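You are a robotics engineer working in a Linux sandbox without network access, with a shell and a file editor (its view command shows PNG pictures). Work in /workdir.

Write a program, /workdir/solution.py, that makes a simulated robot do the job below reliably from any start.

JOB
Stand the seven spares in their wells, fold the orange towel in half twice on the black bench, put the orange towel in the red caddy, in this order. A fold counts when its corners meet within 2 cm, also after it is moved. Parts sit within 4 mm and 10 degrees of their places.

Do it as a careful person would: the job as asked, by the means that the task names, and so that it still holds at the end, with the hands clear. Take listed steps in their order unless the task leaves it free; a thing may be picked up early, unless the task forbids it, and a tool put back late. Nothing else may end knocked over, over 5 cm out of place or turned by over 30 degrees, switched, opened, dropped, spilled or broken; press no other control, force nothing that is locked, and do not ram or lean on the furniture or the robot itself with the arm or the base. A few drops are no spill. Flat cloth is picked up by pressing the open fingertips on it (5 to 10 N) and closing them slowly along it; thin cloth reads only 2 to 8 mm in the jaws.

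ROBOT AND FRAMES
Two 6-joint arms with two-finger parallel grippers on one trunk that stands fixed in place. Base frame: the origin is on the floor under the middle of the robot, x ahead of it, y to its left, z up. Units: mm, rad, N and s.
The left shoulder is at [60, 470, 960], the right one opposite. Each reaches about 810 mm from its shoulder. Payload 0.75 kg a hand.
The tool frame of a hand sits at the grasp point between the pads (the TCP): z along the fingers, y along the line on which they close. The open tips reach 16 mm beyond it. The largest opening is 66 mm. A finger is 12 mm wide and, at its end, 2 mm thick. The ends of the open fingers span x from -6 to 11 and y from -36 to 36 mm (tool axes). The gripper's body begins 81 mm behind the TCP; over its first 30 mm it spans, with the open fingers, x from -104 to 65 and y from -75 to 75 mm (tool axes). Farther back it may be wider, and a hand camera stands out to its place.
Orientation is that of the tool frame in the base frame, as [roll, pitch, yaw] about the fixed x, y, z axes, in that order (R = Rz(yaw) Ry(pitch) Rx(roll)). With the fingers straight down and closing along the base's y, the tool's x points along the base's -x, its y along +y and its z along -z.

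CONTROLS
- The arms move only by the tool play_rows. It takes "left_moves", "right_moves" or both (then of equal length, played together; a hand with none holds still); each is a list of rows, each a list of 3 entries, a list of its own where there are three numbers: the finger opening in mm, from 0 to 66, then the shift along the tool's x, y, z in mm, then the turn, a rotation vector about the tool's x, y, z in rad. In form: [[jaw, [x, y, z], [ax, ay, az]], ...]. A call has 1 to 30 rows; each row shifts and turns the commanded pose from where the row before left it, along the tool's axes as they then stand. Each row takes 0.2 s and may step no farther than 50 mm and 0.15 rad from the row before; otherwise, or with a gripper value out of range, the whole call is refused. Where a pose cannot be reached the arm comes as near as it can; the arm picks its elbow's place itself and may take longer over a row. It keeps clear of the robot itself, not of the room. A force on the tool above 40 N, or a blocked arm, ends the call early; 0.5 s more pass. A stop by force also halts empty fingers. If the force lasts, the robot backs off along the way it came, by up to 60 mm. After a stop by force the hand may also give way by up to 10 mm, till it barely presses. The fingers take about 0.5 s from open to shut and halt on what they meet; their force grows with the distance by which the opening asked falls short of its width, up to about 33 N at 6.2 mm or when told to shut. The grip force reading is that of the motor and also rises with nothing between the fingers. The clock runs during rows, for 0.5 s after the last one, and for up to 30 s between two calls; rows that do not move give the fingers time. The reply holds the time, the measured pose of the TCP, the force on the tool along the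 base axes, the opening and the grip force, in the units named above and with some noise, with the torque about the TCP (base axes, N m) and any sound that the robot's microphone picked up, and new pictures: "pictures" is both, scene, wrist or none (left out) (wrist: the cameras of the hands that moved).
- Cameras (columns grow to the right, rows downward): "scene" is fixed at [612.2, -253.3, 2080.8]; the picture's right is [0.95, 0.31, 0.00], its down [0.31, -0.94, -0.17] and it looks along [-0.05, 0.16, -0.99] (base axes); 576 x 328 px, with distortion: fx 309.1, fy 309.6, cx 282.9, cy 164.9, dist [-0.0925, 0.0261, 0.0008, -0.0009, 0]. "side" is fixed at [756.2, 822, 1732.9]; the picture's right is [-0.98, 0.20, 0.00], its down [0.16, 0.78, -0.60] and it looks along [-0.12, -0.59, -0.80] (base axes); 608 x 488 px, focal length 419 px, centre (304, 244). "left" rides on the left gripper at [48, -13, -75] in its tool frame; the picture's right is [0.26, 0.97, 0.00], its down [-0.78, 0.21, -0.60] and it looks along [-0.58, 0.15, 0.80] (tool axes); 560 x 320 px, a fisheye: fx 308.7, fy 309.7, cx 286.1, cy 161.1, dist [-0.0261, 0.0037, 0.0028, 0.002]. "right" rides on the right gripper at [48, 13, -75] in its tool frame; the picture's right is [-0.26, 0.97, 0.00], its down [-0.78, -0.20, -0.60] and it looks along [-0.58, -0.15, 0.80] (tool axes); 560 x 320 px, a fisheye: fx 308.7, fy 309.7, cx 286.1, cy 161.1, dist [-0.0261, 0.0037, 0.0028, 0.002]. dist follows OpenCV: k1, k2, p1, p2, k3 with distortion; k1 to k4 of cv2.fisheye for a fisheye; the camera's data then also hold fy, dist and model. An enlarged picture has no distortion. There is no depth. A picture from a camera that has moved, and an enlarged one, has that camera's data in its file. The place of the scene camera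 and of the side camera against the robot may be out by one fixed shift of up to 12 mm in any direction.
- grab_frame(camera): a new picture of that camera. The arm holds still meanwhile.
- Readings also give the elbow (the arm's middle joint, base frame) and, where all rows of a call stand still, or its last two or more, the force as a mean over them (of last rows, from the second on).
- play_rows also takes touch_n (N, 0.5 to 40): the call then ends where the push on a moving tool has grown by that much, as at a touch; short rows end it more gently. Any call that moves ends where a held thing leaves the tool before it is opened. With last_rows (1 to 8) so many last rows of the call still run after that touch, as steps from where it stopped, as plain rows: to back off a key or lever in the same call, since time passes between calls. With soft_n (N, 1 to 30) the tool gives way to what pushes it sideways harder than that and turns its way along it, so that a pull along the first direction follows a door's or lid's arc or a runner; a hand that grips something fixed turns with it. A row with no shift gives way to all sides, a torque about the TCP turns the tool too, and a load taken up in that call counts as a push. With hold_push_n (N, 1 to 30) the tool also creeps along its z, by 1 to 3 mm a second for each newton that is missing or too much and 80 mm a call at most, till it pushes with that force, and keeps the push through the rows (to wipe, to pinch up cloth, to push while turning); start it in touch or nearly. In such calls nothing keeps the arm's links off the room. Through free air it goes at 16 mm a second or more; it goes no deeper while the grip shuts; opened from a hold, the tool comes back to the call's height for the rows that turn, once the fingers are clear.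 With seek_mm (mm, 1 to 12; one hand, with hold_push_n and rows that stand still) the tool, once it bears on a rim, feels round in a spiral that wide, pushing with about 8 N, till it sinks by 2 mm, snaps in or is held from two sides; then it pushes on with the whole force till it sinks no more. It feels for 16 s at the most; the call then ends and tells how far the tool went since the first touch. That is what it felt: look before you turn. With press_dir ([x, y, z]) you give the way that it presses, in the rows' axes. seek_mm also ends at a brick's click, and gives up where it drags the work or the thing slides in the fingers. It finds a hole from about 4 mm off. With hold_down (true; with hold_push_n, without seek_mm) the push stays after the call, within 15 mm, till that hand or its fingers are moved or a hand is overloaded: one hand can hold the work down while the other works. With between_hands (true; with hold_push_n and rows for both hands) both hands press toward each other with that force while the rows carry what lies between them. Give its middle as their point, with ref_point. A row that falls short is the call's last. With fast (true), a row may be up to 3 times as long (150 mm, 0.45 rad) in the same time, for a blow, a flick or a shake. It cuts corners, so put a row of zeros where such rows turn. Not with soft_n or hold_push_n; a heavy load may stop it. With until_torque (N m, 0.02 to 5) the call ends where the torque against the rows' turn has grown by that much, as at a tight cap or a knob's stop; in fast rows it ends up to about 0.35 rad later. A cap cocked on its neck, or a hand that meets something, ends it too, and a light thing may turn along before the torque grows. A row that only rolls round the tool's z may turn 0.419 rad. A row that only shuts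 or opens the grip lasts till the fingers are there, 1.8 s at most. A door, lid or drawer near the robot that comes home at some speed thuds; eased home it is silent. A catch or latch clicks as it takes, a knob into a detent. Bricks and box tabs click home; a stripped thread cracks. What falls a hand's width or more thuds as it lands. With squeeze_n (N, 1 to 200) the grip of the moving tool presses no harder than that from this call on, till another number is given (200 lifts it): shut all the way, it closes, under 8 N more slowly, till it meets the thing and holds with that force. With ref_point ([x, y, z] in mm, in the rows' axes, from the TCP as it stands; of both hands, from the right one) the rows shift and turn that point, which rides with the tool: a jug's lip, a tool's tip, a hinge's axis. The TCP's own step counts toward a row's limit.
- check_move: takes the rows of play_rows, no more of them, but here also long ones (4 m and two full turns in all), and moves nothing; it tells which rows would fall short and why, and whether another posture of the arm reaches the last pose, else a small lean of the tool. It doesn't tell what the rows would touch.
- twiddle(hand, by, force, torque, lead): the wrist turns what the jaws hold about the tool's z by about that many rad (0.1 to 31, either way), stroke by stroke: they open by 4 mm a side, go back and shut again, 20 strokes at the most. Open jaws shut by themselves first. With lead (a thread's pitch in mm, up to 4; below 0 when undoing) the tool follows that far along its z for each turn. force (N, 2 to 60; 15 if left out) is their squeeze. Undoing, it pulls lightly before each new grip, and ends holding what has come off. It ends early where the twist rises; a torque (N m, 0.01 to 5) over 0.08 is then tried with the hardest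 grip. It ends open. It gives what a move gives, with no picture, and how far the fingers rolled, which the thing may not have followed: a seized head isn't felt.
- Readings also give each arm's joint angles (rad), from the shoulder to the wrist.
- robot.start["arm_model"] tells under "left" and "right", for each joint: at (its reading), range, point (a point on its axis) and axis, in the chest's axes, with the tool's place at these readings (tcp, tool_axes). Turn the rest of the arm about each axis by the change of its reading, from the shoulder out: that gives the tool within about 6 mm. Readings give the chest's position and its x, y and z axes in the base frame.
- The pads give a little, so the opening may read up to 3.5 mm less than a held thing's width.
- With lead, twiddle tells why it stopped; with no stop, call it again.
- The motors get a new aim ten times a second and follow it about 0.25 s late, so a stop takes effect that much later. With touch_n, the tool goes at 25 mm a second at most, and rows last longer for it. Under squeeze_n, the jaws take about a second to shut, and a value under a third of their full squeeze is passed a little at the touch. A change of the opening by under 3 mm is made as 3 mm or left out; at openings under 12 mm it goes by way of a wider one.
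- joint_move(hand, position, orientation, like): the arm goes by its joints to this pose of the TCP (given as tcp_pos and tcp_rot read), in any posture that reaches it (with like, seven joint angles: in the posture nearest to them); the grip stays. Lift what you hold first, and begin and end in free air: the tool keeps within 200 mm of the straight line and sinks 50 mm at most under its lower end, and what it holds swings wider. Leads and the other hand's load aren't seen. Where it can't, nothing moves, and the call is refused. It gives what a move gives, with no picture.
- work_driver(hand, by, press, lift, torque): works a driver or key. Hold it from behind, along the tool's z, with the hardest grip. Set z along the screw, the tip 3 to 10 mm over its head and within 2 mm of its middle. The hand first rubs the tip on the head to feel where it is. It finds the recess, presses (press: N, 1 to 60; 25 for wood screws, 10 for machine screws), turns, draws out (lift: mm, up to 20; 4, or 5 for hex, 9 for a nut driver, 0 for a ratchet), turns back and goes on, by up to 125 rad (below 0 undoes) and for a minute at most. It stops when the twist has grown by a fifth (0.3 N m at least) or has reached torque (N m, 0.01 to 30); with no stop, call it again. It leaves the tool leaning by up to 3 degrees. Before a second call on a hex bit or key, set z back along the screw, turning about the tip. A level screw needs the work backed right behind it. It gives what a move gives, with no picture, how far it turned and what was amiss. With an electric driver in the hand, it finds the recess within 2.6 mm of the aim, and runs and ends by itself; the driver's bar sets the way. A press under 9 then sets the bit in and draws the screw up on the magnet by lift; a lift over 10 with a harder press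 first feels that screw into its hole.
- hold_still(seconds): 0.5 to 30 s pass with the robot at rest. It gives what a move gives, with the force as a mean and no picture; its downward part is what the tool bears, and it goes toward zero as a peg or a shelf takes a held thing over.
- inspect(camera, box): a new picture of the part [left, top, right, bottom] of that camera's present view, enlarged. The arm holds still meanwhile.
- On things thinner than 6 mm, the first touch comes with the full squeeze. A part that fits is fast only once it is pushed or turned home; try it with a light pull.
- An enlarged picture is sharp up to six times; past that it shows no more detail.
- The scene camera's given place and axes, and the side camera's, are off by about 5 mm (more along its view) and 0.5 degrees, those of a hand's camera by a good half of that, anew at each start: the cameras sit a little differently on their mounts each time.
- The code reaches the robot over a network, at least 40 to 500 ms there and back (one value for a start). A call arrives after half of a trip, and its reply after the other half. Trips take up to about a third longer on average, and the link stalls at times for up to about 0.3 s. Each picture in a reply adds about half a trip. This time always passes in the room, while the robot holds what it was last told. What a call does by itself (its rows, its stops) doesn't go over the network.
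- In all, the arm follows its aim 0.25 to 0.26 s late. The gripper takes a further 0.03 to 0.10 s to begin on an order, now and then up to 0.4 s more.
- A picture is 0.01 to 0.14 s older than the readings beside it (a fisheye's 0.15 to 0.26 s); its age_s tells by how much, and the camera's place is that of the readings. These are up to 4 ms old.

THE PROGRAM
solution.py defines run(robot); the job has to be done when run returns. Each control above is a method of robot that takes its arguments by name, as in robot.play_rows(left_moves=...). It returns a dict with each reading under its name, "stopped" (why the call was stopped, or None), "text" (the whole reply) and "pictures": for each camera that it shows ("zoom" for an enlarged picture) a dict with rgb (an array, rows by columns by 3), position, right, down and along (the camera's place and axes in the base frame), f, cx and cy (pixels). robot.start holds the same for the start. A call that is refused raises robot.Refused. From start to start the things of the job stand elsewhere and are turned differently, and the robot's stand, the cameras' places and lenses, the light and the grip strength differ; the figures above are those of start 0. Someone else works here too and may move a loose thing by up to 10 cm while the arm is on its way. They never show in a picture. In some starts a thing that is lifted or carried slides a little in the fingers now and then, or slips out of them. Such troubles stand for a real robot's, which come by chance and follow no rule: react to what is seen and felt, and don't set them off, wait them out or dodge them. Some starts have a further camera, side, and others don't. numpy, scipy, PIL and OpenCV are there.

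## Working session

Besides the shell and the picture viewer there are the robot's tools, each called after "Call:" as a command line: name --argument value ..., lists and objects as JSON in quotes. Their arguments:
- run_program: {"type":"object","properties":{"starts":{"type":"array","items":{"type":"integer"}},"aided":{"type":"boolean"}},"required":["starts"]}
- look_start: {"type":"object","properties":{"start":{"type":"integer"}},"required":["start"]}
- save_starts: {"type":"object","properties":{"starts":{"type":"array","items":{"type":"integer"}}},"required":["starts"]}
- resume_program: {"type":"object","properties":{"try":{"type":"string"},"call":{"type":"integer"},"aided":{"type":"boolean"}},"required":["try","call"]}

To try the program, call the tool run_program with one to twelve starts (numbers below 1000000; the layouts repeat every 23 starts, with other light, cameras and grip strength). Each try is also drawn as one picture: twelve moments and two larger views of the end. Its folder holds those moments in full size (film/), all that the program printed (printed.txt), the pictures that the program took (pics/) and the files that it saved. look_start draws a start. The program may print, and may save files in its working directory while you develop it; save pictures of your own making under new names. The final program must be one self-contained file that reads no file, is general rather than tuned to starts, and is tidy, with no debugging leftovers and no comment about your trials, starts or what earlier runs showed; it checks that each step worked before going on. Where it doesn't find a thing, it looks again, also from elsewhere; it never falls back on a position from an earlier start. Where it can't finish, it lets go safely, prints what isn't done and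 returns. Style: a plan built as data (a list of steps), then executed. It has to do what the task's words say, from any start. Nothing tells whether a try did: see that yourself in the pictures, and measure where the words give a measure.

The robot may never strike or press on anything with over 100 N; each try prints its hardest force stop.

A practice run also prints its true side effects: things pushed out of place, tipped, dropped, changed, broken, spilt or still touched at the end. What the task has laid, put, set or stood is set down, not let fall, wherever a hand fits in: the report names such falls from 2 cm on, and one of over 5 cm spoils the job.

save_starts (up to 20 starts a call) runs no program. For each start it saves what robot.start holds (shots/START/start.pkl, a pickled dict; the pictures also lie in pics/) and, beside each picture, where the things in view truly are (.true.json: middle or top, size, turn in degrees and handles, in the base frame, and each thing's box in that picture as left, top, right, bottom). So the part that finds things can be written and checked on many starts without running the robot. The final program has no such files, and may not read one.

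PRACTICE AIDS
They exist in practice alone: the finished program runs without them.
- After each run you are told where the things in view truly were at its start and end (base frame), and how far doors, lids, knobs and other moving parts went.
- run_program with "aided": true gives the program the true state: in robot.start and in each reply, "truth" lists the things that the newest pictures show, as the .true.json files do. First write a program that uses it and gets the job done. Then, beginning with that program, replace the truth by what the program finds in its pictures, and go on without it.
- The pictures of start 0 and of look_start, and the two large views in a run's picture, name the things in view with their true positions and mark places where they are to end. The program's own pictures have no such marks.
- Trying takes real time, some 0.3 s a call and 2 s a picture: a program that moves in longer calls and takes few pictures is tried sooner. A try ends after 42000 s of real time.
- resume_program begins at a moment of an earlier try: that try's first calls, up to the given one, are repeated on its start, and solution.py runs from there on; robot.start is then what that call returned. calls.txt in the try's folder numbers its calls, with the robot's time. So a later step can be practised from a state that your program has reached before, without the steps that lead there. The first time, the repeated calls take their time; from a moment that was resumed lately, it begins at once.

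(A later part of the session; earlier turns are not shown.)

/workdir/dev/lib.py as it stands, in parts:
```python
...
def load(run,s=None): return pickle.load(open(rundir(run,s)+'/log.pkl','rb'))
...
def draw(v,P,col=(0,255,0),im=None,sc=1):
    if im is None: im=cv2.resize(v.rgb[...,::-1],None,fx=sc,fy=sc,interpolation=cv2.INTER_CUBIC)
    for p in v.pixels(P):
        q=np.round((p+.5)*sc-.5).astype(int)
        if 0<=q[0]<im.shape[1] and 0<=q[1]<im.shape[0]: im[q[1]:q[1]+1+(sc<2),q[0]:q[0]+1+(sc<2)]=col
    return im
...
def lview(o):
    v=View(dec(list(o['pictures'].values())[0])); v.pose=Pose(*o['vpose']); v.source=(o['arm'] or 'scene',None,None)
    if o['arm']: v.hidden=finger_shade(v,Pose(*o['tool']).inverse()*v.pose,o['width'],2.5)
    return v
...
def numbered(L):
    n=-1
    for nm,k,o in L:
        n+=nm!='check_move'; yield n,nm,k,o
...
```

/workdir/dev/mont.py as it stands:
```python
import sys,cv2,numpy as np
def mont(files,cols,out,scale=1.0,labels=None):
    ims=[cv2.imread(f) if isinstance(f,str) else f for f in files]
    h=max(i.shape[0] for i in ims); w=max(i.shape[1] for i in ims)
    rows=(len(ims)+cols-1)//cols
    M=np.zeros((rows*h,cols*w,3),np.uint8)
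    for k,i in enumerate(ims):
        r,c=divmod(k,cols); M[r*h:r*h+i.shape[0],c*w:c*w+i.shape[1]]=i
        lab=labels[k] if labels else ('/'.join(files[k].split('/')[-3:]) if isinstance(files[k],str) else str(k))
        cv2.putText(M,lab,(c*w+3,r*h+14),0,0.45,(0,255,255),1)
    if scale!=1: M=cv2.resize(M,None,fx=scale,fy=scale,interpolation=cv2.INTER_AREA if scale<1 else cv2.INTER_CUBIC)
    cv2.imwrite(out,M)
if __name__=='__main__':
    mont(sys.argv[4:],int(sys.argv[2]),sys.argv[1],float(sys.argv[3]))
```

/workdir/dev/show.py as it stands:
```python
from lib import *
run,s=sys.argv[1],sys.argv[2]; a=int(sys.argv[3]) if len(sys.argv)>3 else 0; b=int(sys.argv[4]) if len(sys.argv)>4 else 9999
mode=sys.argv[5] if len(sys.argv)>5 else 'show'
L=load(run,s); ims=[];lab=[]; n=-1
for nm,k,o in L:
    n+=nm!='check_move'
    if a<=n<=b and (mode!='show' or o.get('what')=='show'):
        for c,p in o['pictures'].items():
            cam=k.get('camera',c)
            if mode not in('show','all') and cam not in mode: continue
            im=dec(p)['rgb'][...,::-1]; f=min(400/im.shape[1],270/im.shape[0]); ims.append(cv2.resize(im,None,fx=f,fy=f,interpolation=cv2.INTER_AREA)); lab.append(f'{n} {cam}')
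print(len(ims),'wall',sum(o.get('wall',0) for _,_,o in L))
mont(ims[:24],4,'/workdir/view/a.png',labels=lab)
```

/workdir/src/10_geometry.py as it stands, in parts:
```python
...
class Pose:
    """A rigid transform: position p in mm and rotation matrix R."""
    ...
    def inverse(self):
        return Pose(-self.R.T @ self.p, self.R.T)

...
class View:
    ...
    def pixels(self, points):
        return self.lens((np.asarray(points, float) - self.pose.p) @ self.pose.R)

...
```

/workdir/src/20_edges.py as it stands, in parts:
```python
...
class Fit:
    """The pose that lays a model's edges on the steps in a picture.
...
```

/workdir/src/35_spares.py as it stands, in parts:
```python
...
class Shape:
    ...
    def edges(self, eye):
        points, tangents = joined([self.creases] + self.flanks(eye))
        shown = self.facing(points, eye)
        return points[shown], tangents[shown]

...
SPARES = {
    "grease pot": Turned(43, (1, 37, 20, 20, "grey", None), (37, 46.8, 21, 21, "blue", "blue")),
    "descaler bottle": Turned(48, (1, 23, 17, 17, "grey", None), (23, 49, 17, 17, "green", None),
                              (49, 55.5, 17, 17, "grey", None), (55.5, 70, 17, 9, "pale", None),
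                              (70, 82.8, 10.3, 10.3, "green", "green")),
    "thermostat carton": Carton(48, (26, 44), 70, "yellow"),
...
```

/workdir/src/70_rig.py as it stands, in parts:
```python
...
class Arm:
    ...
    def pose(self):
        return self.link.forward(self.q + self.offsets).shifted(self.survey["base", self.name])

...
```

```bash
cd /workdir && grep -n -E "lamp|MISHAP|STEP|seat |in \[|STOPPED" runs/060_start5/notes.txt | cut -c1-220 | head -90
```

```text
1:[0] STEP find the red caddy
3:[3] STEP find the bench and the towel
6:[6] STEP calibrate the arms by the caddy
32:[35] STEP stand the grease pot in its well
36:[56] found lamp carton (0.56 [651.9 124.7 738.9][-0.1 -0.5 20.6])
71:[116] seat grease pot True 0.56 1.00 0.86 [ 0.1 -0.1 -1.1 -0.5  0.3  0. ]
73:[116] STEP stand the descaler bottle in its well
105:[183] seat descaler bottle True 0.50 1.00 0.55 [-0.6 -0.2 -0.2 -0.3 -0.4  0. ]
107:[183] STEP stand the thermostat carton in its well
145:[255] seat thermostat carton True 0.68 1.00 1.18 [ 0.3  0.7 -1.6  0.  -0.2 -0.1]
147:[255] STEP stand the drain valve in its well
180:[318] seat drain valve True 0.54 1.00 0.45 [-0.1  0.6 -0.3  0.1  0.2 -0. ]
182:[318] STEP stand the anode rod in its well
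215:[380] seat anode rod True 0.56 1.00 0.53 [-0.1  0.7 -0.2 -0.1  0.3 -0. ]
217:[380] STEP stand the sealant stick in its well
250:[441] seat sealant stick True 0.49 1.00 0.91 [ 0.  -0.2  0.5 -1.   0.7  0. ]
252:[441] STEP stand the lamp carton in its well
254:[446] HOP lamp carton left 7.39 [652.4 124.8 737.2][  0.8  -0.4 -68.9] [272.9   1.1 739.1][   0.     0.  -125.8] [ 0.  0. 42.][ 180.   40. -160.]
255:[448] sight lamp carton (0.57 1.00 [-3.  -1.6 -1.4 -0.2  0.5  0.5])
262:[466] sight lamp carton (0.57 1.00 [ 0.8 -0.   0.  -0.4  0.2 -3.7])
264:[471] HOP lamp carton right 2.63 [272.6   1.2 737.6][-0.2  0.3 47.8] [ 244.  -256.9  743.1][ 0.  0. -4.] [ 0.  0. 42.][180.   0. 180.]
265:[473] sight lamp carton (0.55 1.00 [ 0.3  0.3 -0.9  0.1 -0.3 -1.9])
266:[476] sight lamp carton (0.59 1.00 [-0.4  0.5  0.1  0.3  0.4  1.1])
284:[501] seat lamp carton True 0.49 1.00 0.71 [-0.4  0.1 -0.6 -0.3 -0.6  0.2]
286:[501] STEP check that all spares stand in their wells
287:[505] seat grease pot True 0.43 1.00 1.05 [-0.1 -0.2 -0.9 -1.1  0.5  0. ]
288:[507] seat descaler bottle True 0.39 1.00 0.56 [-0.7  0.2 -0.3  0.3  0.1 -0. ]
289:[509] seat thermostat carton True 0.50 1.00 1.06 [-0.1  0.4 -1.4 -0.3  0.3 -0.7]
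290:[511] seat drain valve True 0.40 1.00 0.54 [ 0.3  0.3 -0.7 -0.1  0.2  0. ]
291:[515] seat anode rod True 0.48 1.00 0.89 [ 0.2  0.3 -0.4 -0.9  0.7 -0. ]
292:[517] seat sealant stick True 0.45 1.00 1.52 [ 1.6 -0.1  0.2 -0.3  1.5 -0. ]
293:[519] seat lamp carton False 0.06 1.00 0.91 [-1.  -0.2 -0.4  0.2 -0.8  0.1]
295:[524] stock lamp carton None
296:[542] found lamp carton (0.23 [ 267.3 -258.4  764.2][ 0.1  0.  70.2])
297:[542] HOP lamp carton right 3.35 [ 267.3 -258.4  764.2][ -0.    0.1 -19.8] [ 244.  -256.9  743.1][ 0.  0. -4.] [ 0.  0. 42.][180.   0. 180.]
298:[544] sight lamp carton (0.22 0.67 [ 16.2  -3.9  10.5 -21.7 -87.1   9.2])
299:[544] MISHAP check that all spares stand in their wells the lamp carton lies otherwise than it seemed
300:[550] seat grease pot True 0.42 1.00 1.03 [-0.  -0.2 -1.  -1.   0.5  0. ]
301:[552] seat descaler bottle True 0.39 1.00 0.52 [-0.7  0.1 -0.3  0.3  0.  -0. ]
302:[554] seat thermostat carton True 0.52 1.00 1.06 [-0.2  0.6 -1.3 -0.4  0.3 -0.7]
303:[556] seat drain valve True 0.39 1.00 0.53 [ 0.2  0.3 -0.6 -0.1  0.3  0. ]
304:[560] seat anode rod True 0.45 1.00 0.70 [ 0.2  0.2 -0.3 -0.7  0.6 -0. ]
305:[562] seat sealant stick True 0.44 1.00 1.53 [ 1.5 -0.2  0.3 -0.4  1.6 -0. ]
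306:[564] seat lamp carton False 0.07 1.00 0.95 [-1.  -0.3 -0.4  0.2 -0.8  0.1]
308:[569] stock lamp carton 0.27
309:[569] HOP lamp carton right 3.30 [ 267.6 -258.2  764.1][  0.1   0.2 -19.1] [ 244.  -256.9  743.1][ 0.  0. -4.] [ 0.  0. 42.][180.   0. 180.]
310:[571] sight lamp carton (0.24 0.65 [ 15.9  -3.9  10.6 -21.1 -87.3   9.1])
311:[571] MISHAP check that all spares stand in their wells the lamp carton lies otherwise than it seemed
312:[577] seat grease pot True 0.42 1.00 1.14 [ 0.2 -0.5 -1.2 -0.9  0.6  0. ]
313:[579] seat descaler bottle True 0.38 1.00 0.57 [-0.7  0.3 -0.3  0.3  0.1 -0. ]
314:[581] seat thermostat carton True 0.51 1.00 1.02 [ 0.   0.4 -1.3 -0.3  0.3 -0.7]
315:[583] seat drain valve True 0.42 1.00 0.55 [ 0.3  0.2 -0.7 -0.1  0.1  0. ]
316:[587] seat anode rod True 0.46 1.00 0.86 [ 0.3  0.2 -0.5 -0.9  0.6 -0. ]
317:[589] seat sealant stick True 0.45 1.00 1.60 [ 1.7 -0.3  0.2 -0.3  1.6  0. ]
318:[591] seat lamp carton False 0.07 1.00 0.87 [-0.9 -0.4 -0.4  0.3 -0.7  0. ]
320:[596] stock lamp carton 0.27
321:[596] HOP lamp carton right 3.35 [ 267.2 -258.4  764.1][ -0.    0.1 -19.9] [ 244.  -256.9  743.1][ 0.  0. -4.] [ 0.  0. 42.][180.   0. 180.]
322:[598] sight lamp carton (0.23 0.64 [ 15.4  -3.5  11.4 -21.8 -87.    9.6])
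323:[598] MISHAP check that all spares stand in their wells the lamp carton lies otherwise than it seemed
324:[604] seat grease pot True 0.45 1.00 1.01 [ 0.2 -0.4 -0.9 -1.   0.5  0. ]
325:[606] seat descaler bottle True 0.38 1.00 0.61 [-0.7  0.3 -0.3  0.4  0.1 -0. ]
326:[608] seat thermostat carton True 0.51 1.00 1.03 [-0.2  0.6 -1.3 -0.2  0.2 -0.7]
327:[610] seat drain valve True 0.39 1.00 0.67 [ 0.3  0.3 -0.9 -0.2  0.2  0. ]
328:[614] seat anode rod True 0.48 1.00 0.92 [ 0.3  0.4 -0.4 -1.   0.6 -0. ]
329:[616] seat sealant stick True 0.43 1.00 1.48 [ 1.5  0.   0.3 -0.3  1.5 -0. ]
330:[618] seat lamp carton False 0.07 1.00 0.92 [-0.9 -0.4 -0.4  0.2 -0.8  0.1]
332:[623] stock lamp carton 0.24
333:[625] seat lamp carton False 0.07 1.00 0.85 [-0.9 -0.3 -0.4  0.2 -0.7  0.1]
334:[625] HOP lamp carton right 2.98 [ 265.3 -256.7  764.1][-0.1  0.1  1. ] [ 244.  -256.9  743.1][ 0.  0. -4.] [ 0.  0. 42.][180.   0. 180.]
335:[627] sight lamp carton (0.42 0.69 [ 0.7 -0.6 -0.3  0.1  0.  -0.5])
336:[630] sight lamp carton (0.37 0.65 [ 1.1 -0.3  0.  -0.5  0.1  0.5])
366:[666] seat lamp carton False 0.38 1.00 0.35 [-0.1 -0.3 -0.  -0.4  0.  -0.2]
368:[671] HOP lamp carton right 4.94 [ 210.2 -254.7  775.1][-168.    89.4 -171.6] [ 251.7 -119.1  750.1][-61.3  90.    0. ] [-12.    0.   32.9][-0. 90.  0.]
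369:[673] sight lamp carton (0.66 0.67 [ 0.5  1.   0.5  0.1  0.2 -1.2])
370:[676] sight lamp carton (0.58 0.68 [ 0.4 -0.8  0.3  0.1  0.7  0.6])
377:[691] sight lamp carton (0.49 1.00 [ 0.5  0.2 -1.1 -0.4 -0.5 -0.1])
379:[696] HOP lamp carton left 8.57 [ 251.5 -118.5  748. ][ 125.    89.2 -173.1] [272.9   1.1 739.1][   0.     0.  -102.9] [-9.2  0.  40.6][180.  50. 180.]
380:[698] sight lamp carton (0.73 1.00 [-1.5 -2.9  0.2 -0.1 -0.  -0.1])
381:[701] sight lamp carton (0.71 1.00 [ 0.2  0.5  1.7 -0.2  0.1 -0.4])
388:[716] sight lamp carton (0.55 1.00 [-0.2 -1.  -0.3  0.2  0.  -0.1])
390:[721] HOP lamp carton right 2.36 [273.7   0.5 736.9][-0.2  0.3 75.8] [ 244.  -256.9  743.1][ 0.  0. -4.] [ 0.  0. 42.][180.   0. 180.]
391:[723] sight lamp carton (0.54 1.00 [-0.6  0.9 -0.1  0.   0.2  0.2])
392:[726] sight lamp carton (0.60 1.00 [-0.  -0.   0.4  0.3  0.  -0.2])
410:[750] seat lamp carton True 0.48 1.00 0.98 [-0.1  1.1 -0.5 -0.6 -0.5 -0.2]
412:[750] STEP fold the towel in half along its length
425:[775] STEP fold the towel in half across
431:[785] scoop in [-0.1  1.5  3.7]
433:[788] clamped [-0.8  2.1 -2.8] 4.60
440:[802] MISHAP fold the towel in half across the towel's ends don't meet
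```

```bash
cd /workdir && sed -n 264,296p runs/060_start5/notes.txt | cut -c1-200; cd dev && python3 show.py 060 5 495 530 all; cat ../runs/060_start5/printed.txt | tail -20; ls ../runs/060_start5 | head -30
```

```text
[471] HOP lamp carton right 2.63 [272.6   1.2 737.6][-0.2  0.3 47.8] [ 244.  -256.9  743.1][ 0.  0. -4.] [ 0.  0. 42.][180.   0. 180.]
[473] sight lamp carton (0.55 1.00 [ 0.3  0.3 -0.9  0.1 -0.3 -1.9])
[476] sight lamp carton (0.59 1.00 [-0.4  0.5  0.1  0.3  0.4  1.1])
[478] at [-0.3  0.9 -0.3  0.1  0.2  0.2]
[479] shut 21.00 11.80 [-0.2 -0.  -1.3 -0.1  0.1  0.3]
[481] hold 0 0.43 0.40 [ 0.5 -0.3 -0.2  0.2  0.4  0.2]
[485] hold 7 0.41 0.47 [-3.7 -1.3 12.1  0.6 -6.2  0. ]
[485] well 0.59 0.11 0.32 [-0.3  0.3 -0.1]
[486] steer 29.00 [-2.8 -1.4 27.7 -0.2  0.1  0.3] [-2.  -1.6  0.2]
[487] hold 0 0.32 0.35 [-0.4 -0.3  0.2  0.3 -0.1 -0. ]
[487] well 0.63 0.08 0.28 [-0.2  0.3 -0. ]
[487] inch [-2.6 -1.4 27.2] [-2.  -1.6  0.2]
[488] inch [ 0.7  0.7 25.5] [-1.9 -0.1  0.6]
[489] inch [ 1.3  1.2 23.4] [ 0.4 -0.2  1.6]
[490] inch [ 0.9  0.4 23.1] [-0.2  0.7  2. ]
[491] inch [-0.2 -1.  20.7] [0.7 1.1 0.8]
[492] inch [-1.  -1.  16.8] [-1.3  0.8  0. ]
[493] inch [-1.5 -1.3 15. ] [0.2 0.4 1.2]
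[496] hold 0 0.24 0.29 [ 0.3  0.2  0.4 -0.   0.3 -0.3]
[496] in 0 [-1.  -0.6  6.1 -0.1  0.5  0.6] [0.  0.2 5.2]
[501] seat lamp carton True 0.49 1.00 0.71 [-0.4  0.1 -0.6 -0.3 -0.6  0.2]
[501] CHECKPOINT 501 92s
[501] STEP check that all spares stand in their wells
[505] seat grease pot True 0.43 1.00 1.05 [-0.1 -0.2 -0.9 -1.1  0.5  0. ]
[507] seat descaler bottle True 0.39 1.00 0.56 [-0.7  0.2 -0.3  0.3  0.1 -0. ]
[509] seat thermostat carton True 0.50 1.00 1.06 [-0.1  0.4 -1.4 -0.3  0.3 -0.7]
[511] seat drain valve True 0.40 1.00 0.54 [ 0.3  0.3 -0.7 -0.1  0.2  0. ]
[515] seat anode rod True 0.48 1.00 0.89 [ 0.2  0.3 -0.4 -0.9  0.7 -0. ]
[517] seat sealant stick True 0.45 1.00 1.52 [ 1.6 -0.1  0.2 -0.3  1.5 -0. ]
[519] seat lamp carton False 0.06 1.00 0.91 [-1.  -0.2 -0.4  0.2 -0.8  0.1]
[523] towel [ 311.5 -187.   569.2 -183.5  558.2  222.6  319.   217.3] 405.23 [257.7 239.2] 0.00
[524] stock lamp carton None
[542] found lamp carton (0.23 [ 267.3 -258.4  764.2][ 0.1  0.  70.2])
20 wall 1234.6731734275818
While trying to check that all spares stand in their wells: the lamp carton lies otherwise than it seemed
While trying to check that all spares stand in their wells: the lamp carton lies otherwise than it seemed
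While trying to check that all spares stand in their wells: the lamp carton lies otherwise than it seemed
While trying to fold the towel in half across: the towel's ends don't meet
UNFINISHED fold the towel in half across the towel doesn't lie in half
calls.txt
ck116.pkl
ck183.pkl
ck255.pkl
ck3.pkl
ck318.pkl
ck35.pkl
ck380.pkl
ck441.pkl
ck501.pkl
ck6.pkl
ck750.pkl
ck775.pkl
film
film.png
log.pkl
notes.txt
pics
printed.txt
solution.py
```

View /workdir/view/a.png

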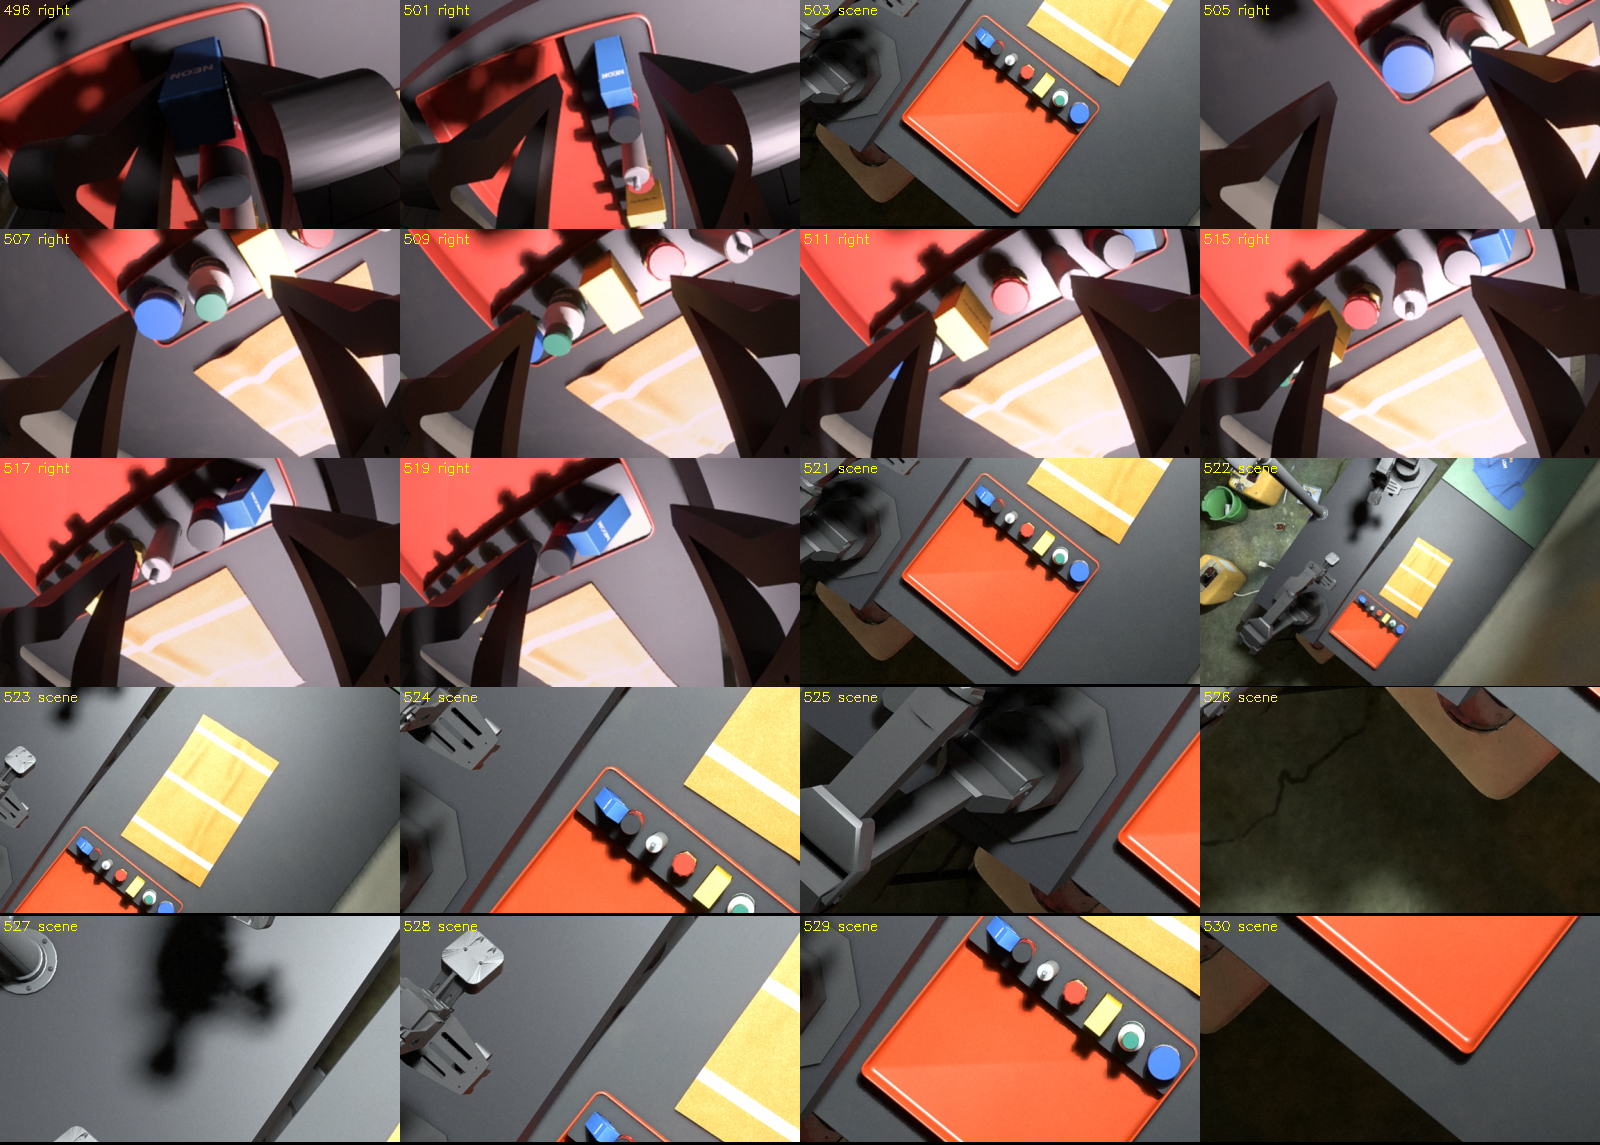

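```bash
cd /workdir/dev && cat lib.py | head -60; python3 - <<'E'
from lib import *
L=load('060','5')
n=-1
for nm,k,o in L:
    n+=nm!='check_move'
    if 493<=n<=505 or 744<=n<=754:
        t=[x for x in o.get('truth',[]) if 'lamp carton' in x['name']]
        print(n,nm,{a:(len(b) if isinstance(b,list) else b) for a,b in k.items()},o.get('right_tcp_pos'),o.get('right_tcp_rot'),o.get('right_width'),o.get('stopped'),o.get('clock'))
        if t: print('     ',{a:b for a,b in t[0].items() if a in('centre','foot_top_z','yaw','size','tilt')})
E
```

```text
import glob,pickle,json,sys,os
sys.path.insert(0,'/workdir/dev')
for _f in sorted(glob.glob('/workdir/src/*.py')): exec(compile(open(_f).read(),_f,'exec'))
from mont import mont
np.set_printoptions(precision=2,suppress=True,linewidth=170)
def dec(p):
    p=dict(p)
    if p['rgb'].ndim<3: p['rgb']=cv2.imdecode(p['rgb'],1)[...,::-1]
    return p
def rundir(run,s=None): return glob.glob(f'/workdir/runs/{int(run):03d}_'+('*' if s is None else f'start{s}'))[0]
def load(run,s=None): return pickle.load(open(rundir(run,s)+'/log.pkl','rb'))
def wr(n,rgb): cv2.imwrite('/workdir/view/'+n,np.ascontiguousarray(rgb[...,::-1]) if rgb.ndim==3 else rgb)
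def rpose(d,h): return Pose(d[h+'_tcp_pos'],Rotation.from_euler('xyz',d[h+'_tcp_rot']).as_matrix())
def truths(L):
    T={}
    for n,k,o in L[:6]:
        for t in o.get('truth',[]): T.setdefault(t['name']+('T' if 'top' in t else ''),t)
    return T
def tcaddy(T):
    c=T['red caddyT']; return Pose(c['top'],about_z(np.radians(c['yaw']+90)))*Pose([0,36,-4])
def draw(v,P,col=(0,255,0),im=None,sc=1):
    if im is None: im=cv2.resize(v.rgb[...,::-1],None,fx=sc,fy=sc,interpolation=cv2.INTER_CUBIC)
    for p in v.pixels(P):
        q=np.round((p+.5)*sc-.5).astype(int)
        if 0<=q[0]<im.shape[1] and 0<=q[1]<im.shape[0]: im[q[1]:q[1]+1+(sc<2),q[0]:q[0]+1+(sc<2)]=col
    return im
def note(*a): print(*a)
TN={'grease pot':'grease pot','descaler bottle':'small descaler bottle','thermostat carton':'yellow thermostat carton','drain valve':'drain valve','anode rod':'anode rod','sealant stick':'sealant stick','lamp carton':'blue lamp carton'}
def tspare(T,n):
    t=T[TN[n]]; return Pose(t['centre'][:2]+[t['foot_top_z'][0]],about_z(np.radians(t['yaw']+90)))
def lview(o):
    v=View(dec(list(o['pictures'].values())[0])); v.pose=Pose(*o['vpose']); v.source=(o['arm'] or 'scene',None,None)
    if o['arm']: v.hidden=finger_shade(v,Pose(*o['tool']).inverse()*v.pose,o['width'],2.5)
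    return v
def shot(s):
    T={}
    for c in('scene','side','left','right'):
        f=f'/workdir/shots/{s}/pics/000_{c}.true.json'
        if os.path.exists(f):
            for t in json.load(open(f))['things']: T.setdefault(t['name']+('T' if 'top' in t else ''),t)
    return pickle.load(open(f'/workdir/shots/{s}/start.pkl','rb')),T
D26=[23,25,26,28,30,31,33,35,36,38]
def otruth(o): return {t['name']+('T' if 'top' in t else ''):t for t in o.get('truth',[])}
def gauge(L):
    """true frame -> program's frame, by the caddy"""
    C=[o for n,k,o in L if 'caddy' in o][0]['caddy']; T=truths(L); t=tcaddy(T); return Pose(C[0]-t.p)
def starts(run): return sorted(int(d.split('start')[-1]) for d in glob.glob(f'/workdir/runs/{int(run):03d}_*'))
def numbered(L):
    n=-1
    for nm,k,o in L:
        n+=nm!='check_move'; yield n,nm,k,o
def crop(v,P,size=160,im=None,pad=50):
    px=v.pixels(P); w=int(min(np.ptp(px,axis=0).max()+pad,400))
    return cv2.resize(cv2.getRectSubPix(v.rgb[...,::-1].copy() if im is None else im,(w,w),tuple(map(float,np.clip((px.max(0)+px.min(0))/2,0,v.size-1)))),(size,size),interpolation=cv2.INTER_AREA)
def mosaics(L):
    grp=[]
    for n,nm,k,o in numbered(L+[('end',{},{})]):
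        if nm=='inspect' and k['camera']=='scene' and o.get('what') in(None,'tile') and o.get('bench'): grp.append(o)
        elif grp:
            T={}
493 play_rows {'right_moves': 3} [242.3, -259.7, 809.8] [3.135, -0.096, 3.11] 21.0 None 858.4
      {'centre': [240.0, -259.0, 799.0], 'size': [22.0, 22.0, 55.0], 'yaw': 177.0, 'tilt': 6, 'foot_top_z': [770.0, 828.0]}
494 play_rows {'right_moves': 4} [242.7, -259.5, 803.2] [3.133, -0.094, 3.109] 21.0 None 860.1
      {'centre': [241.0, -259.0, 792.0], 'size': [22.0, 22.0, 55.0], 'yaw': 177.0, 'tilt': 6, 'foot_top_z': [763.0, 821.0]}
495 play_rows {'right_moves': 7, 'hold_push_n': 3, 'press_dir': 3} [242.7, -259.4, 801.2] [3.133, -0.094, 3.11] 21.0 None 862.4
      {'centre': [241.0, -259.0, 790.0], 'size': [22.0, 22.0, 55.0], 'yaw': 177.0, 'tilt': 6, 'foot_top_z': [762.0, 819.0]}
496 grab_frame {'camera': 'right'} None None None None None
      {'centre': [241.0, -259.0, 790.0], 'size': [22.0, 22.0, 55.0], 'yaw': 177.0, 'tilt': 6, 'foot_top_z': [762.0, 819.0]}
497 play_rows {'right_moves': 2} [243.0, -259.7, 801.2] [3.134, -0.092, 3.11] 38.0 None 865.7
      {'centre': [252.0, -259.0, 782.0], 'size': [22.0, 22.0, 55.0], 'yaw': 177.0, 'tilt': 33, 'foot_top_z': [753.0, 811.0]}
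498 play_rows {'right_moves': 5} [242.3, -259.9, 830.6] [3.138, -0.101, 3.112] 38.0 None 867.6
      {'centre': [252.0, -259.0, 782.0], 'size': [22.0, 22.0, 55.0], 'yaw': 177.0, 'tilt': 33, 'foot_top_z': [753.0, 811.0]}
499 play_rows {'right_moves': 4} [243.6, -259.9, 870.0] [3.141, -0.098, 3.101] 38.0 None 869.3
      {'centre': [252.0, -259.0, 782.0], 'size': [22.0, 22.0, 55.0], 'yaw': 177.0, 'tilt': 33, 'foot_top_z': [753.0, 811.0]}
500 play_rows {'right_moves': 5} [232.3, -259.9, 873.2] [-3.135, -0.093, 3.1] 38.0 None 871.2
      {'centre': [252.0, -259.0, 782.0], 'size': [22.0, 22.0, 55.0], 'yaw': 177.0, 'tilt': 33, 'foot_top_z': [753.0, 811.0]}
501 grab_frame {'camera': 'right'} None None None None None
      {'centre': [252.0, -259.0, 782.0], 'size': [22.0, 22.0, 55.0], 'yaw': 177.0, 'tilt': 33, 'foot_top_z': [753.0, 811.0]}
502 play_rows {'right_moves': 15} [90.3, -243.3, 1030.9] [-3.113, 0.011, -1.681] 38.0 None 875.7
      {'centre': [252.0, -259.0, 782.0], 'size': [22.0, 22.0, 55.0], 'yaw': 177.0, 'tilt': 33, 'foot_top_z': [753.0, 811.0]}
503 inspect {'camera': 'scene', 'box': 4} None None None None None
      {'centre': [252.0, -259.0, 782.0], 'size': [22.0, 22.0, 55.0], 'yaw': 177.0, 'tilt': 33, 'foot_top_z': [753.0, 811.0]}
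504 play_rows {'right_moves': 17} [507.9, -301.1, 872.1] [-3.129, -0.021, -1.969] 66.0 None 880.6
      {'centre': [252.0, -259.0, 782.0], 'size': [22.0, 22.0, 55.0], 'yaw': 177.0, 'tilt': 33, 'foot_top_z': [753.0, 811.0]}
505 grab_frame {'camera': 'right'} None None None None None
      {'centre': [252.0, -259.0, 782.0], 'size': [22.0, 22.0, 55.0], 'yaw': 177.0, 'tilt': 33, 'foot_top_z': [753.0, 811.0]}
744 play_rows {'right_moves': 3} [241.9, -259.3, 807.3] [3.133, -0.091, 3.102] 21.0 None 1274.2
      {'centre': [240.0, -259.0, 796.0], 'size': [22.0, 22.0, 55.0], 'yaw': -3.0, 'tilt': 6, 'foot_top_z': [767.0, 825.0]}
745 play_rows {'right_moves': 7, 'hold_push_n': 3, 'press_dir': 3} [242.5, -258.7, 801.9] [3.129, -0.087, 3.101] 21.0 None 1276.5
      {'centre': [241.0, -258.0, 790.0], 'size': [22.0, 22.0, 55.0], 'yaw': -4.0, 'tilt': 6, 'foot_top_z': [762.0, 819.0]}
746 play_rows {'right_moves': 2} [240.8, -258.5, 800.0] [3.127, -0.094, 3.115] 38.0 None 1277.9
      {'centre': [252.0, -258.0, 782.0], 'size': [22.0, 22.0, 55.0], 'yaw': -4.0, 'tilt': 33, 'foot_top_z': [753.0, 811.0]}
747 play_rows {'right_moves': 4} [241.0, -261.1, 822.9] [3.136, -0.091, 3.098] 38.0 None 1279.6
      {'centre': [252.0, -258.0, 782.0], 'size': [22.0, 22.0, 55.0], 'yaw': -4.0, 'tilt': 33, 'foot_top_z': [753.0, 811.0]}
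748 play_rows {'right_moves': 4} [240.7, -260.6, 871.6] [3.131, -0.089, 3.103] 38.0 None 1281.3
      {'centre': [252.0, -258.0, 782.0], 'size': [22.0, 22.0, 55.0], 'yaw': -4.0, 'tilt': 33, 'foot_top_z': [753.0, 811.0]}
749 play_rows {'right_moves': 5} [232.5, -258.2, 872.7] [-3.135, -0.082, 3.096] 38.0 None 1283.3
      {'centre': [252.0, -258.0, 782.0], 'size': [22.0, 22.0, 55.0], 'yaw': -4.0, 'tilt': 33, 'foot_top_z': [753.0, 811.0]}
750 grab_frame {'camera': 'right'} None None None None None
      {'centre': [252.0, -258.0, 782.0], 'size': [22.0, 22.0, 55.0], 'yaw': -4.0, 'tilt': 33, 'foot_top_z': [753.0, 811.0]}
751 play_rows {'right_moves': 15} [87.5, -243.7, 1029.1] [-3.112, 0.003, -1.672] 38.0 None 1287.7
      {'centre': [252.0, -258.0, 782.0], 'size': [22.0, 22.0, 55.0], 'yaw': -4.0, 'tilt': 33, 'foot_top_z': [753.0, 811.0]}
752 grab_frame {'camera': 'scene'} None None None None None
      {'centre': [252.0, -258.0, 782.0], 'size': [22.0, 22.0, 55.0], 'yaw': -4.0, 'tilt': 33, 'foot_top_z': [753.0, 811.0]}
753 inspect {'camera': 'scene', 'box': 4} None None None None None
      {'centre': [252.0, -258.0, 782.0], 'size': [22.0, 22.0, 55.0], 'yaw': -4.0, 'tilt': 33, 'foot_top_z': [753.0, 811.0]}
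754 play_rows {'left_moves': 14} [87.3, -243.7, 1029.2] [-3.112, 0.003, -1.67] 38.0 None 1293.1
      {'centre': [252.0, -258.0, 782.0], 'size': [22.0, 22.0, 55.0], 'yaw': -4.0, 'tilt': 33, 'foot_top_z': [753.0, 811.0]}
```

```bash
cd /workdir && cat src/20_edges.py src/35_spares.py; cat dev/rp.py
```

```text
# ---------------------------------------------------------------- fitting outlines to pictures

GAMMA = 1.8


@per_view
def tones(view):
    """The picture as lightness and two colour contrasts, in nearly linear light."""
    r, g, b = np.moveaxis((((np.arange(256, dtype=np.float32) + 12) / 255) ** GAMMA)[view.rgb], -1, 0)
    return cv2.GaussianBlur(np.dstack([(r + g + b) / 3, 0.8 * (r - g), 0.4 * (r + g) - 0.8 * b]), (0, 0), 0.7)


def step_power(step, light):
    """How clearly a step in the tones stands out from the grain, from 0 to 1."""
    grey = 255 * light ** (1 / GAMMA)
    power = np.maximum(step * grey / (GAMMA * light) - 0.8, 0) * 100 / (grey + 30)
    return power / (power + 4.0)


def redness(rgb):
    """How much of each pixel is the caddy's red, from 0 to 1."""
    r, g, b = np.moveaxis(cv2.GaussianBlur(rgb, (0, 0), 0.8).astype(np.float32), -1, 0)
    return np.clip(((r - np.maximum(g, b) - 0.8 * np.maximum(g - b, 0)) / (r + 25) - 0.08) / 0.15, 0, 1)


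def in_sight(view, pixels, margin=3):
    """Which pixels lie in the picture and aren't hidden by the fingers."""
    ok = view.holds(pixels, margin)
    hidden = getattr(view, "hidden", None)
    if hidden is not None:
        at = np.clip(np.round(pixels), 0, view.size - 1).astype(int)
        ok &= hidden[at[..., 1], at[..., 0]] == 0
    return ok


def line_edge(a, b, step):
    a, b = np.asarray(a, float), np.asarray(b, float)
    n = max(1, int(round(length(b - a) / step)))
    return a + np.outer((np.arange(n) + 0.5) / n, b - a), np.tile(unit(b - a), (n, 1))


def ring_edge(centre, radius, step):
    a = np.linspace(0, 2 * math.pi, max(8, int(2 * math.pi * radius / step)), endpoint=False)
    return (centre + radius * np.column_stack([np.cos(a), np.sin(a), 0 * a]),
            np.column_stack([-np.sin(a), np.cos(a), 0 * a]))


def joined(edges):
    return tuple(np.concatenate(column) for column in zip(*edges))


class EdgeProbe:
    """The steps in a picture found across a model's projected edges."""

    CHOICES = 4

    def __init__(self, view, points, tangents, reach):
        pixels = view.pixels(points)
        along = unit(view.pixels(points + 0.2 * tangents) - pixels)
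        self.seen = in_sight(view, pixels)
        self.origin, self.normal = pixels, np.column_stack([-along[:, 1], along[:, 0]])
        offsets = np.arange(-reach - 1.5, reach + 1.6, 0.5)
        grid = pixels[:, None] + self.normal[:, None] * offsets[:, None]
        strips = [sample(tones(view), grid + along[:, None] * s) for s in (-1.5, 0.0, 1.5)]
        profile = sum(strips) / 3
        across = np.linalg.norm(profile[:, 2:] - profile[:, :-2], axis=-1)
        aslant = np.linalg.norm(strips[2] - strips[0], axis=-1)[:, 1:-1] / 3
        before, here, after = across[:, :-2], across[:, 1:-1], across[:, 2:]
        peak = (here >= before) & (here > after) & in_sight(view, grid[:, 2:-2])
        power = peak * step_power(here - 1.2 * aslant[:, 1:-1], profile[:, 2:-2, 0])
        best = np.argsort(-power, axis=1)[:, :self.CHOICES]
        fine = offsets[2:-2] + 0.25 * (after - before) / np.maximum(2 * here - before - after, 1e-6)
        self.offset = np.clip(np.take_along_axis(fine, best, 1), -reach - 1, reach + 1)
        self.power = np.take_along_axis(power, best, 1) * self.seen[:, None]

    def gaps(self, pixels):
        return np.sum((pixels - self.origin) * self.normal, axis=1)

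    def pull(self, pixels, blur):
        """For each point, the offset that the steps near it ask for, and how firmly."""
        weight = self.power * np.exp(-0.5 * ((self.offset - self.gaps(pixels)[:, None]) / blur) ** 2)
        best = np.argmax(weight, axis=1)[:, None]
        return np.take_along_axis(self.offset, best, 1)[:, 0], np.take_along_axis(weight, best, 1)[:, 0]


class Fit:
    """The pose that lays a model's edges on the steps in a picture.

    edges(eye) gives the model's points and tangents as seen from a place in the model's axes.
    freedom holds, column by column, one standard deviation of each nudge that the anchor may take.
    """

    PROBE = np.array([0.01, 0.01, 0.01, 1e-4, 1e-4, 1e-4])

    def __init__(self, view, edges, anchor, freedom, reaches=(8, 4, 2.5), guess=None):
        x = np.linalg.lstsq(freedom, (guess or anchor).minus(anchor), rcond=None)[0]
        for reach in reaches:
            pose = anchor.nudged(freedom @ x)
            points, tangents = edges(pose.inverse()(view.pose.p))
            probe = EdgeProbe(view, pose(points), tangents @ pose.R.T, reach)
            for blur in (reach * 0.6, reach * 0.4, reach * 0.3):
                pose = anchor.nudged(freedom @ x)
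                pixels = view.pixels(pose(points))
                goal, weight = probe.pull(pixels, blur)
                gap = probe.gaps(pixels)
                slope = np.column_stack([probe.gaps(view.pixels(pose.nudged(step)(points))) - gap
                                         for step in np.diag(self.PROBE)]) / self.PROBE
                firm = slope.T * weight / (2 * blur) ** 2
                self.firmness, self.push = firm @ slope, firm @ (goal - gap)
                normal = np.eye(len(x)) + freedom.T @ self.firmness @ freedom
                step = np.linalg.solve(normal, freedom.T @ self.push - x)
                x = x + step
        self.view, self.pose = view, anchor.nudged(freedom @ x)
        self.push = self.push - self.firmness @ freedom @ step
        self.share = float(probe.seen.mean())
        self.score = float(weight.sum() / max(probe.seen.sum(), 20))
        self.spread = freedom @ np.linalg.inv(normal) @ freedom.T
        self.strain = length(x)


def loose(x=0.0, y=0.0, z=0.0, tilt=0.0, spin=0.0):
    """Freedom for a Fit: standard deviations in mm and rad along the base axes."""
    sigma = np.array([x, y, z, tilt, tilt, spin])
    return np.diag(sigma)[:, sigma > 0]


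def best_nudge(view, image, points, weights, anchor, freedom, credit, rounds=10, count=800):
    """Random search for the pose at which the weighted samples of an image at a model's points sum highest.

    Points out of sight are given this much credit.
    """
    random = np.random.default_rng(0)
    arms, size = points @ anchor.R.T, freedom.shape[1]
    mean, root = np.zeros(size), 1.3 * np.eye(size)
    for _ in range(rounds):
        x = mean + random.standard_normal((count, size)) @ root.T
        x[0] = mean
        six = x @ freedom.T
        moved = anchor.p + six[:, None, :3] + arms @ Rotation.from_rotvec(six[:, 3:]).as_matrix().transpose(0, 2, 1)
        pixels = view.pixels(moved)
        values = np.where(in_sight(view, pixels), sample(image, pixels), credit * np.sign(weights))
        score = values @ weights - 0.002 * np.sum(x * x, axis=1)
        elite = x[np.argsort(-score)[:count // 12]]
        mean, root = elite.mean(axis=0), np.linalg.cholesky(1.3 * np.cov(elite.T) + 1e-6 * np.eye(size))
    return anchor.nudged(freedom @ mean)


# ---------------------------------------------------------------- the spares
# A spare's axes: origin in the middle of its foot, z toward its top.

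COLOURS = ("blue", "green", "red", "yellow", "pale", "grey")


class Shape:
    """A spare's looks: edges to fit, and surface spots with their colours."""

    clearness = 1.0  # how much of its edges a picture shows
    buried = -1.0  # the height up to which a well hides it

    def in_well(self):
        shape = copy.copy(self)
        shape.buried = WELL_DEPTH + 1
        return shape

    def middle(self, pose):
        return pose(UP * self.height / 2)

    def top(self, pose):
        return float(pose(self.spots[0])[:, 2].max())

    def rests(self, stances):
        """Its poses on a level surface in these stances, turned every way that looks different."""
        poses = []
        for stance in stances:
            period = self.period(stance)
            count = max(1, int(round(period / math.radians(10 if stance == "lying" else 15))))
            poses += [Pose(R=about_z(period * i / count)) * pose for pose in self.stances[stance] for i in range(count)]
        return poses

    def facing(self, points, eye):
        """Which surface points the shape itself doesn't hide from the eye."""
        ray = points[:, None] + unit(eye - points)[:, None] * np.array([1, 2, 4, 7, 10, 14, 19, 25, 33, 44.0])[:, None]
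        return ~self.inside(ray).any(axis=1) & (points[:, 2] > self.buried)

    def edges(self, eye):
        points, tangents = joined([self.creases] + self.flanks(eye))
        shown = self.facing(points, eye)
        return points[shown], tangents[shown]

    def patches(self, eye):
        """The spots in sight, their normals, their colours and their shares of the outline's area."""
        points, areas, colours = self.spots
        share = np.maximum(np.sum(areas * unit(eye - points), axis=1), 0) * self.facing(points, eye)
        shown = share > 0
        return points[shown], unit(areas[shown]), colours[shown], share[shown] / share.sum()

    def lying(self, roll, lift):
        return Pose([-self.height / 2, 0, lift], turn([0, math.pi / 2, 0]) @ about_z(roll))


class Turned(Shape):
    """A round spare. Each band is (low z, high z, low radius, high radius, colour of its side, colour of its top)."""

    round = True

    def __init__(self, grip_height, *bands, clearness=1.0):
        self.bands, self.grip_height, self.clearness = bands, grip_height, clearness
        self.height, self.radius = bands[-1][1], max(band[2] for band in bands)
        self.half = np.full(2, self.radius)
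        rings = {(z, r) for low, high, r0, r1, _, _ in bands for z, r in ((low, r0), (high, r1))}
        self.creases = joined([ring_edge([0, 0, z], r, 3.0) for z, r in sorted(rings)])
        spots = []
        for (low, high, r0, r1, side, top), above in zip(bands, [band[2] for band in bands[1:]] + [0]):
            spots += self.band_spots((r0, low), (r1, high), side)
            if top:
                spots += self.band_spots((r1, high), (above, high), top)
        self.spots = joined(spots + self.band_spots((0, 0), (bands[0][2], 0), bands[0][4]))
        self.stances = {"standing": [Pose()], "lying": [self.lying(0, self.radius)],
                        "upside down": [Pose([0, 0, self.height], turn([0, math.pi, 0]))]}

    def period(self, stance):
        return 2 * math.pi if stance == "lying" else 0.0

    @staticmethod
    def band_spots(start, end, colour):
        spots = []
        profile, _ = line_edge(start, end, 6)
        dr, dz = np.subtract(end, start) / len(profile)
        for r, z in profile:
            points, tangents = ring_edge([0, 0, z], r, 7)
            areas = (np.cross(tangents, UP) * dz - UP * dr) * 2 * math.pi * r / len(points)
            spots.append((points, areas, np.full(len(points), COLOURS.index(colour))))
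        return spots

    def inside(self, points):
        radius = np.interp(points[..., 2], [z for band in self.bands for z in band[:2]],
                           [r for band in self.bands for r in band[2:4]], 0, 0)
        return np.hypot(points[..., 0], points[..., 1]) < radius - 0.15

    def flanks(self, eye):
        lines, away = [], max(length(eye[:2]), 1e-6)
        for low, high, r0, r1, _, _ in self.bands:
            cosine = (r0 + (r1 - r0) * (eye[2] - low) / (high - low)) / away
            if abs(cosine) < 0.9:
                for side in (-1, 1):
                    out = level(heading(eye) + side * math.acos(cosine))
                    lines.append(line_edge(out * r0 + UP * low, out * r1 + UP * high, 3.0 * length(eye) / away))
        return lines


class Carton(Shape):
    """A box-shaped spare of one colour."""

    round = False

    def __init__(self, grip_height, sides, height, colour):
        self.half, self.height, self.grip_height = np.array(sides) / 2, height, grip_height
        self.radius = length(self.half)
        foot = np.column_stack([CORNER_SIGNS * self.half, np.zeros(4)])
        top = foot + UP * height
        self.creases = joined([line_edge(a, b, 3.0) for i in range(4)
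                               for a, b in ((foot[i - 1], foot[i]), (top[i - 1], top[i]), (foot[i], top[i]))])
        faces = [(foot[i - 1], foot[i] - foot[i - 1], UP * height) for i in range(4)]
        faces += [(top[2], top[3] - top[2], top[1] - top[2]), (foot[2], foot[1] - foot[2], foot[3] - foot[2])]
        grid = np.array(list(itertools.product((0.12, 0.37, 0.63, 0.88), repeat=2)))
        self.spots = joined([(corner + grid @ [a, b], np.tile(np.cross(a, b) / 16, (16, 1)),
                              np.full(16, COLOURS.index(colour))) for corner, a, b in faces])
        self.stances = {"standing": [Pose()], "upside down": [],
                        "lying": [self.lying(0, self.half[0]), self.lying(math.pi / 2, self.half[1])][:len(set(sides))]}

    def period(self, stance):
        return math.pi / 2 if stance == "standing" and self.half[0] == self.half[1] else math.pi

    def inside(self, points):
        return np.all(np.abs(points - UP * self.height / 2) < np.append(self.half, self.height / 2) - 0.05, axis=-1)

    def flanks(self, eye):
        return []


SPARES = {
    "grease pot": Turned(43, (1, 37, 20, 20, "grey", None), (37, 46.8, 21, 21, "blue", "blue")),
    "descaler bottle": Turned(48, (1, 23, 17, 17, "grey", None), (23, 49, 17, 17, "green", None),
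                              (49, 55.5, 17, 17, "grey", None), (55.5, 70, 17, 9, "pale", None),
                              (70, 82.8, 10.3, 10.3, "green", "green")),
    "thermostat carton": Carton(48, (26, 44), 70, "yellow"),
    "drain valve": Turned(42, (1, 26, 14, 14, "yellow", None), (26, 38, 14.8, 14.8, "yellow", "yellow"),
                          (38, 47.5, 3, 3, "yellow", None), (47.5, 53.5, 15, 15, "red", None),
                          (53.5, 56, 15, 13.1, "red", "red"), clearness=0.75),
    "anode rod": Turned(54, (1, 83.2, 11, 11, "grey", "pale"), (83.2, 95.5, 3, 3, "grey", "pale"), clearness=0.85),
    "sealant stick": Turned(46, (1, 52, 13, 13, "red", None), (52, 71, 12.5, 12.5, "grey", "grey")),
    "lamp carton": Carton(42, (22, 22), 55, "blue"),
}


"""replay a logged run offline: rp.py RUN START UPTO  (uses src)"""
from lib import *
import resource,time
class Done(Exception): pass
class Replay:
    class Refused(Exception): pass
    def __init__(s,L,upto=10**9):
        s.L=[x for x in L if x[0]!='check_move' and not(x[0]=='inspect' and x[1].get('camera')=='side')]; s.i=0; s.start=s.get(); s.upto=upto
    def get(s):
        o=dict(s.L[s.i][2]); o['pictures']={c:dec(p) for c,p in o['pictures'].items()}; s.i+=1; return o
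    def __getattr__(s,n):
        def g(**k):
            if s.i>=min(len(s.L),s.upto): raise Done()
            assert s.L[s.i][0]==n,(s.i,n,s.L[s.i][0]); return s.get()
        return g
import lib
lib.tag=lambda **k:None
lib.peek=lib.show=lambda *a,**k:None
if __name__=='__main__':
    print('base',rss())
    r=Replay(load(sys.argv[1],sys.argv[2])[:int(sys.argv[3])+20],int(sys.argv[3])); print('log',rss())
    w=Workplace(r)
    lib.note=lambda *a: print(r.i,rss(),'%.1f'%time.process_time(),str(a)[:90])
    try:
        for st in PLAN: carry_out(w,st)
    except Done: print('done',rss())
```

```bash
cd /workdir/dev && cat > t50.py <<'E'
from lib import *
run,s=sys.argv[1].split(':'); want=list(map(int,sys.argv[2:]))
L=load(run,s); ims=[];lab=[]
for n,nm,k,o in numbered(L):
    if n in want and o.get('fit'):
        v=lview(o); sh=SPARES[o['name']]; P=Pose(*o['fit'])
        im=cv2.resize((255*(v.rgb/255.)**0.6).astype(np.uint8)[...,::-1],None,fx=2,fy=2,interpolation=cv2.INTER_CUBIC)
        raw=im.copy()
        f=Fit(v,sh.edges,P,np.zeros((6,1))+1e-6) if hasattr(sh,'edges') else None
        pts=sh.edges(P.inverse()(v.pose.p))[0]
        draw(v,P(pts),(0,255,0),im,2)
        c=(v.pixels(P([0,0,30]))*2).astype(int); 
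        for i in (raw,im): ims.append(cv2.getRectSubPix(i,(400,400),(float(c[0]),float(c[1])))); lab.append(str(n))
mont(ims,4,'/workdir/view/a.png',labels=lab)
E
python3 t50.py 060:5 481 485 487 496 501 519
```

```text
(no output)
```

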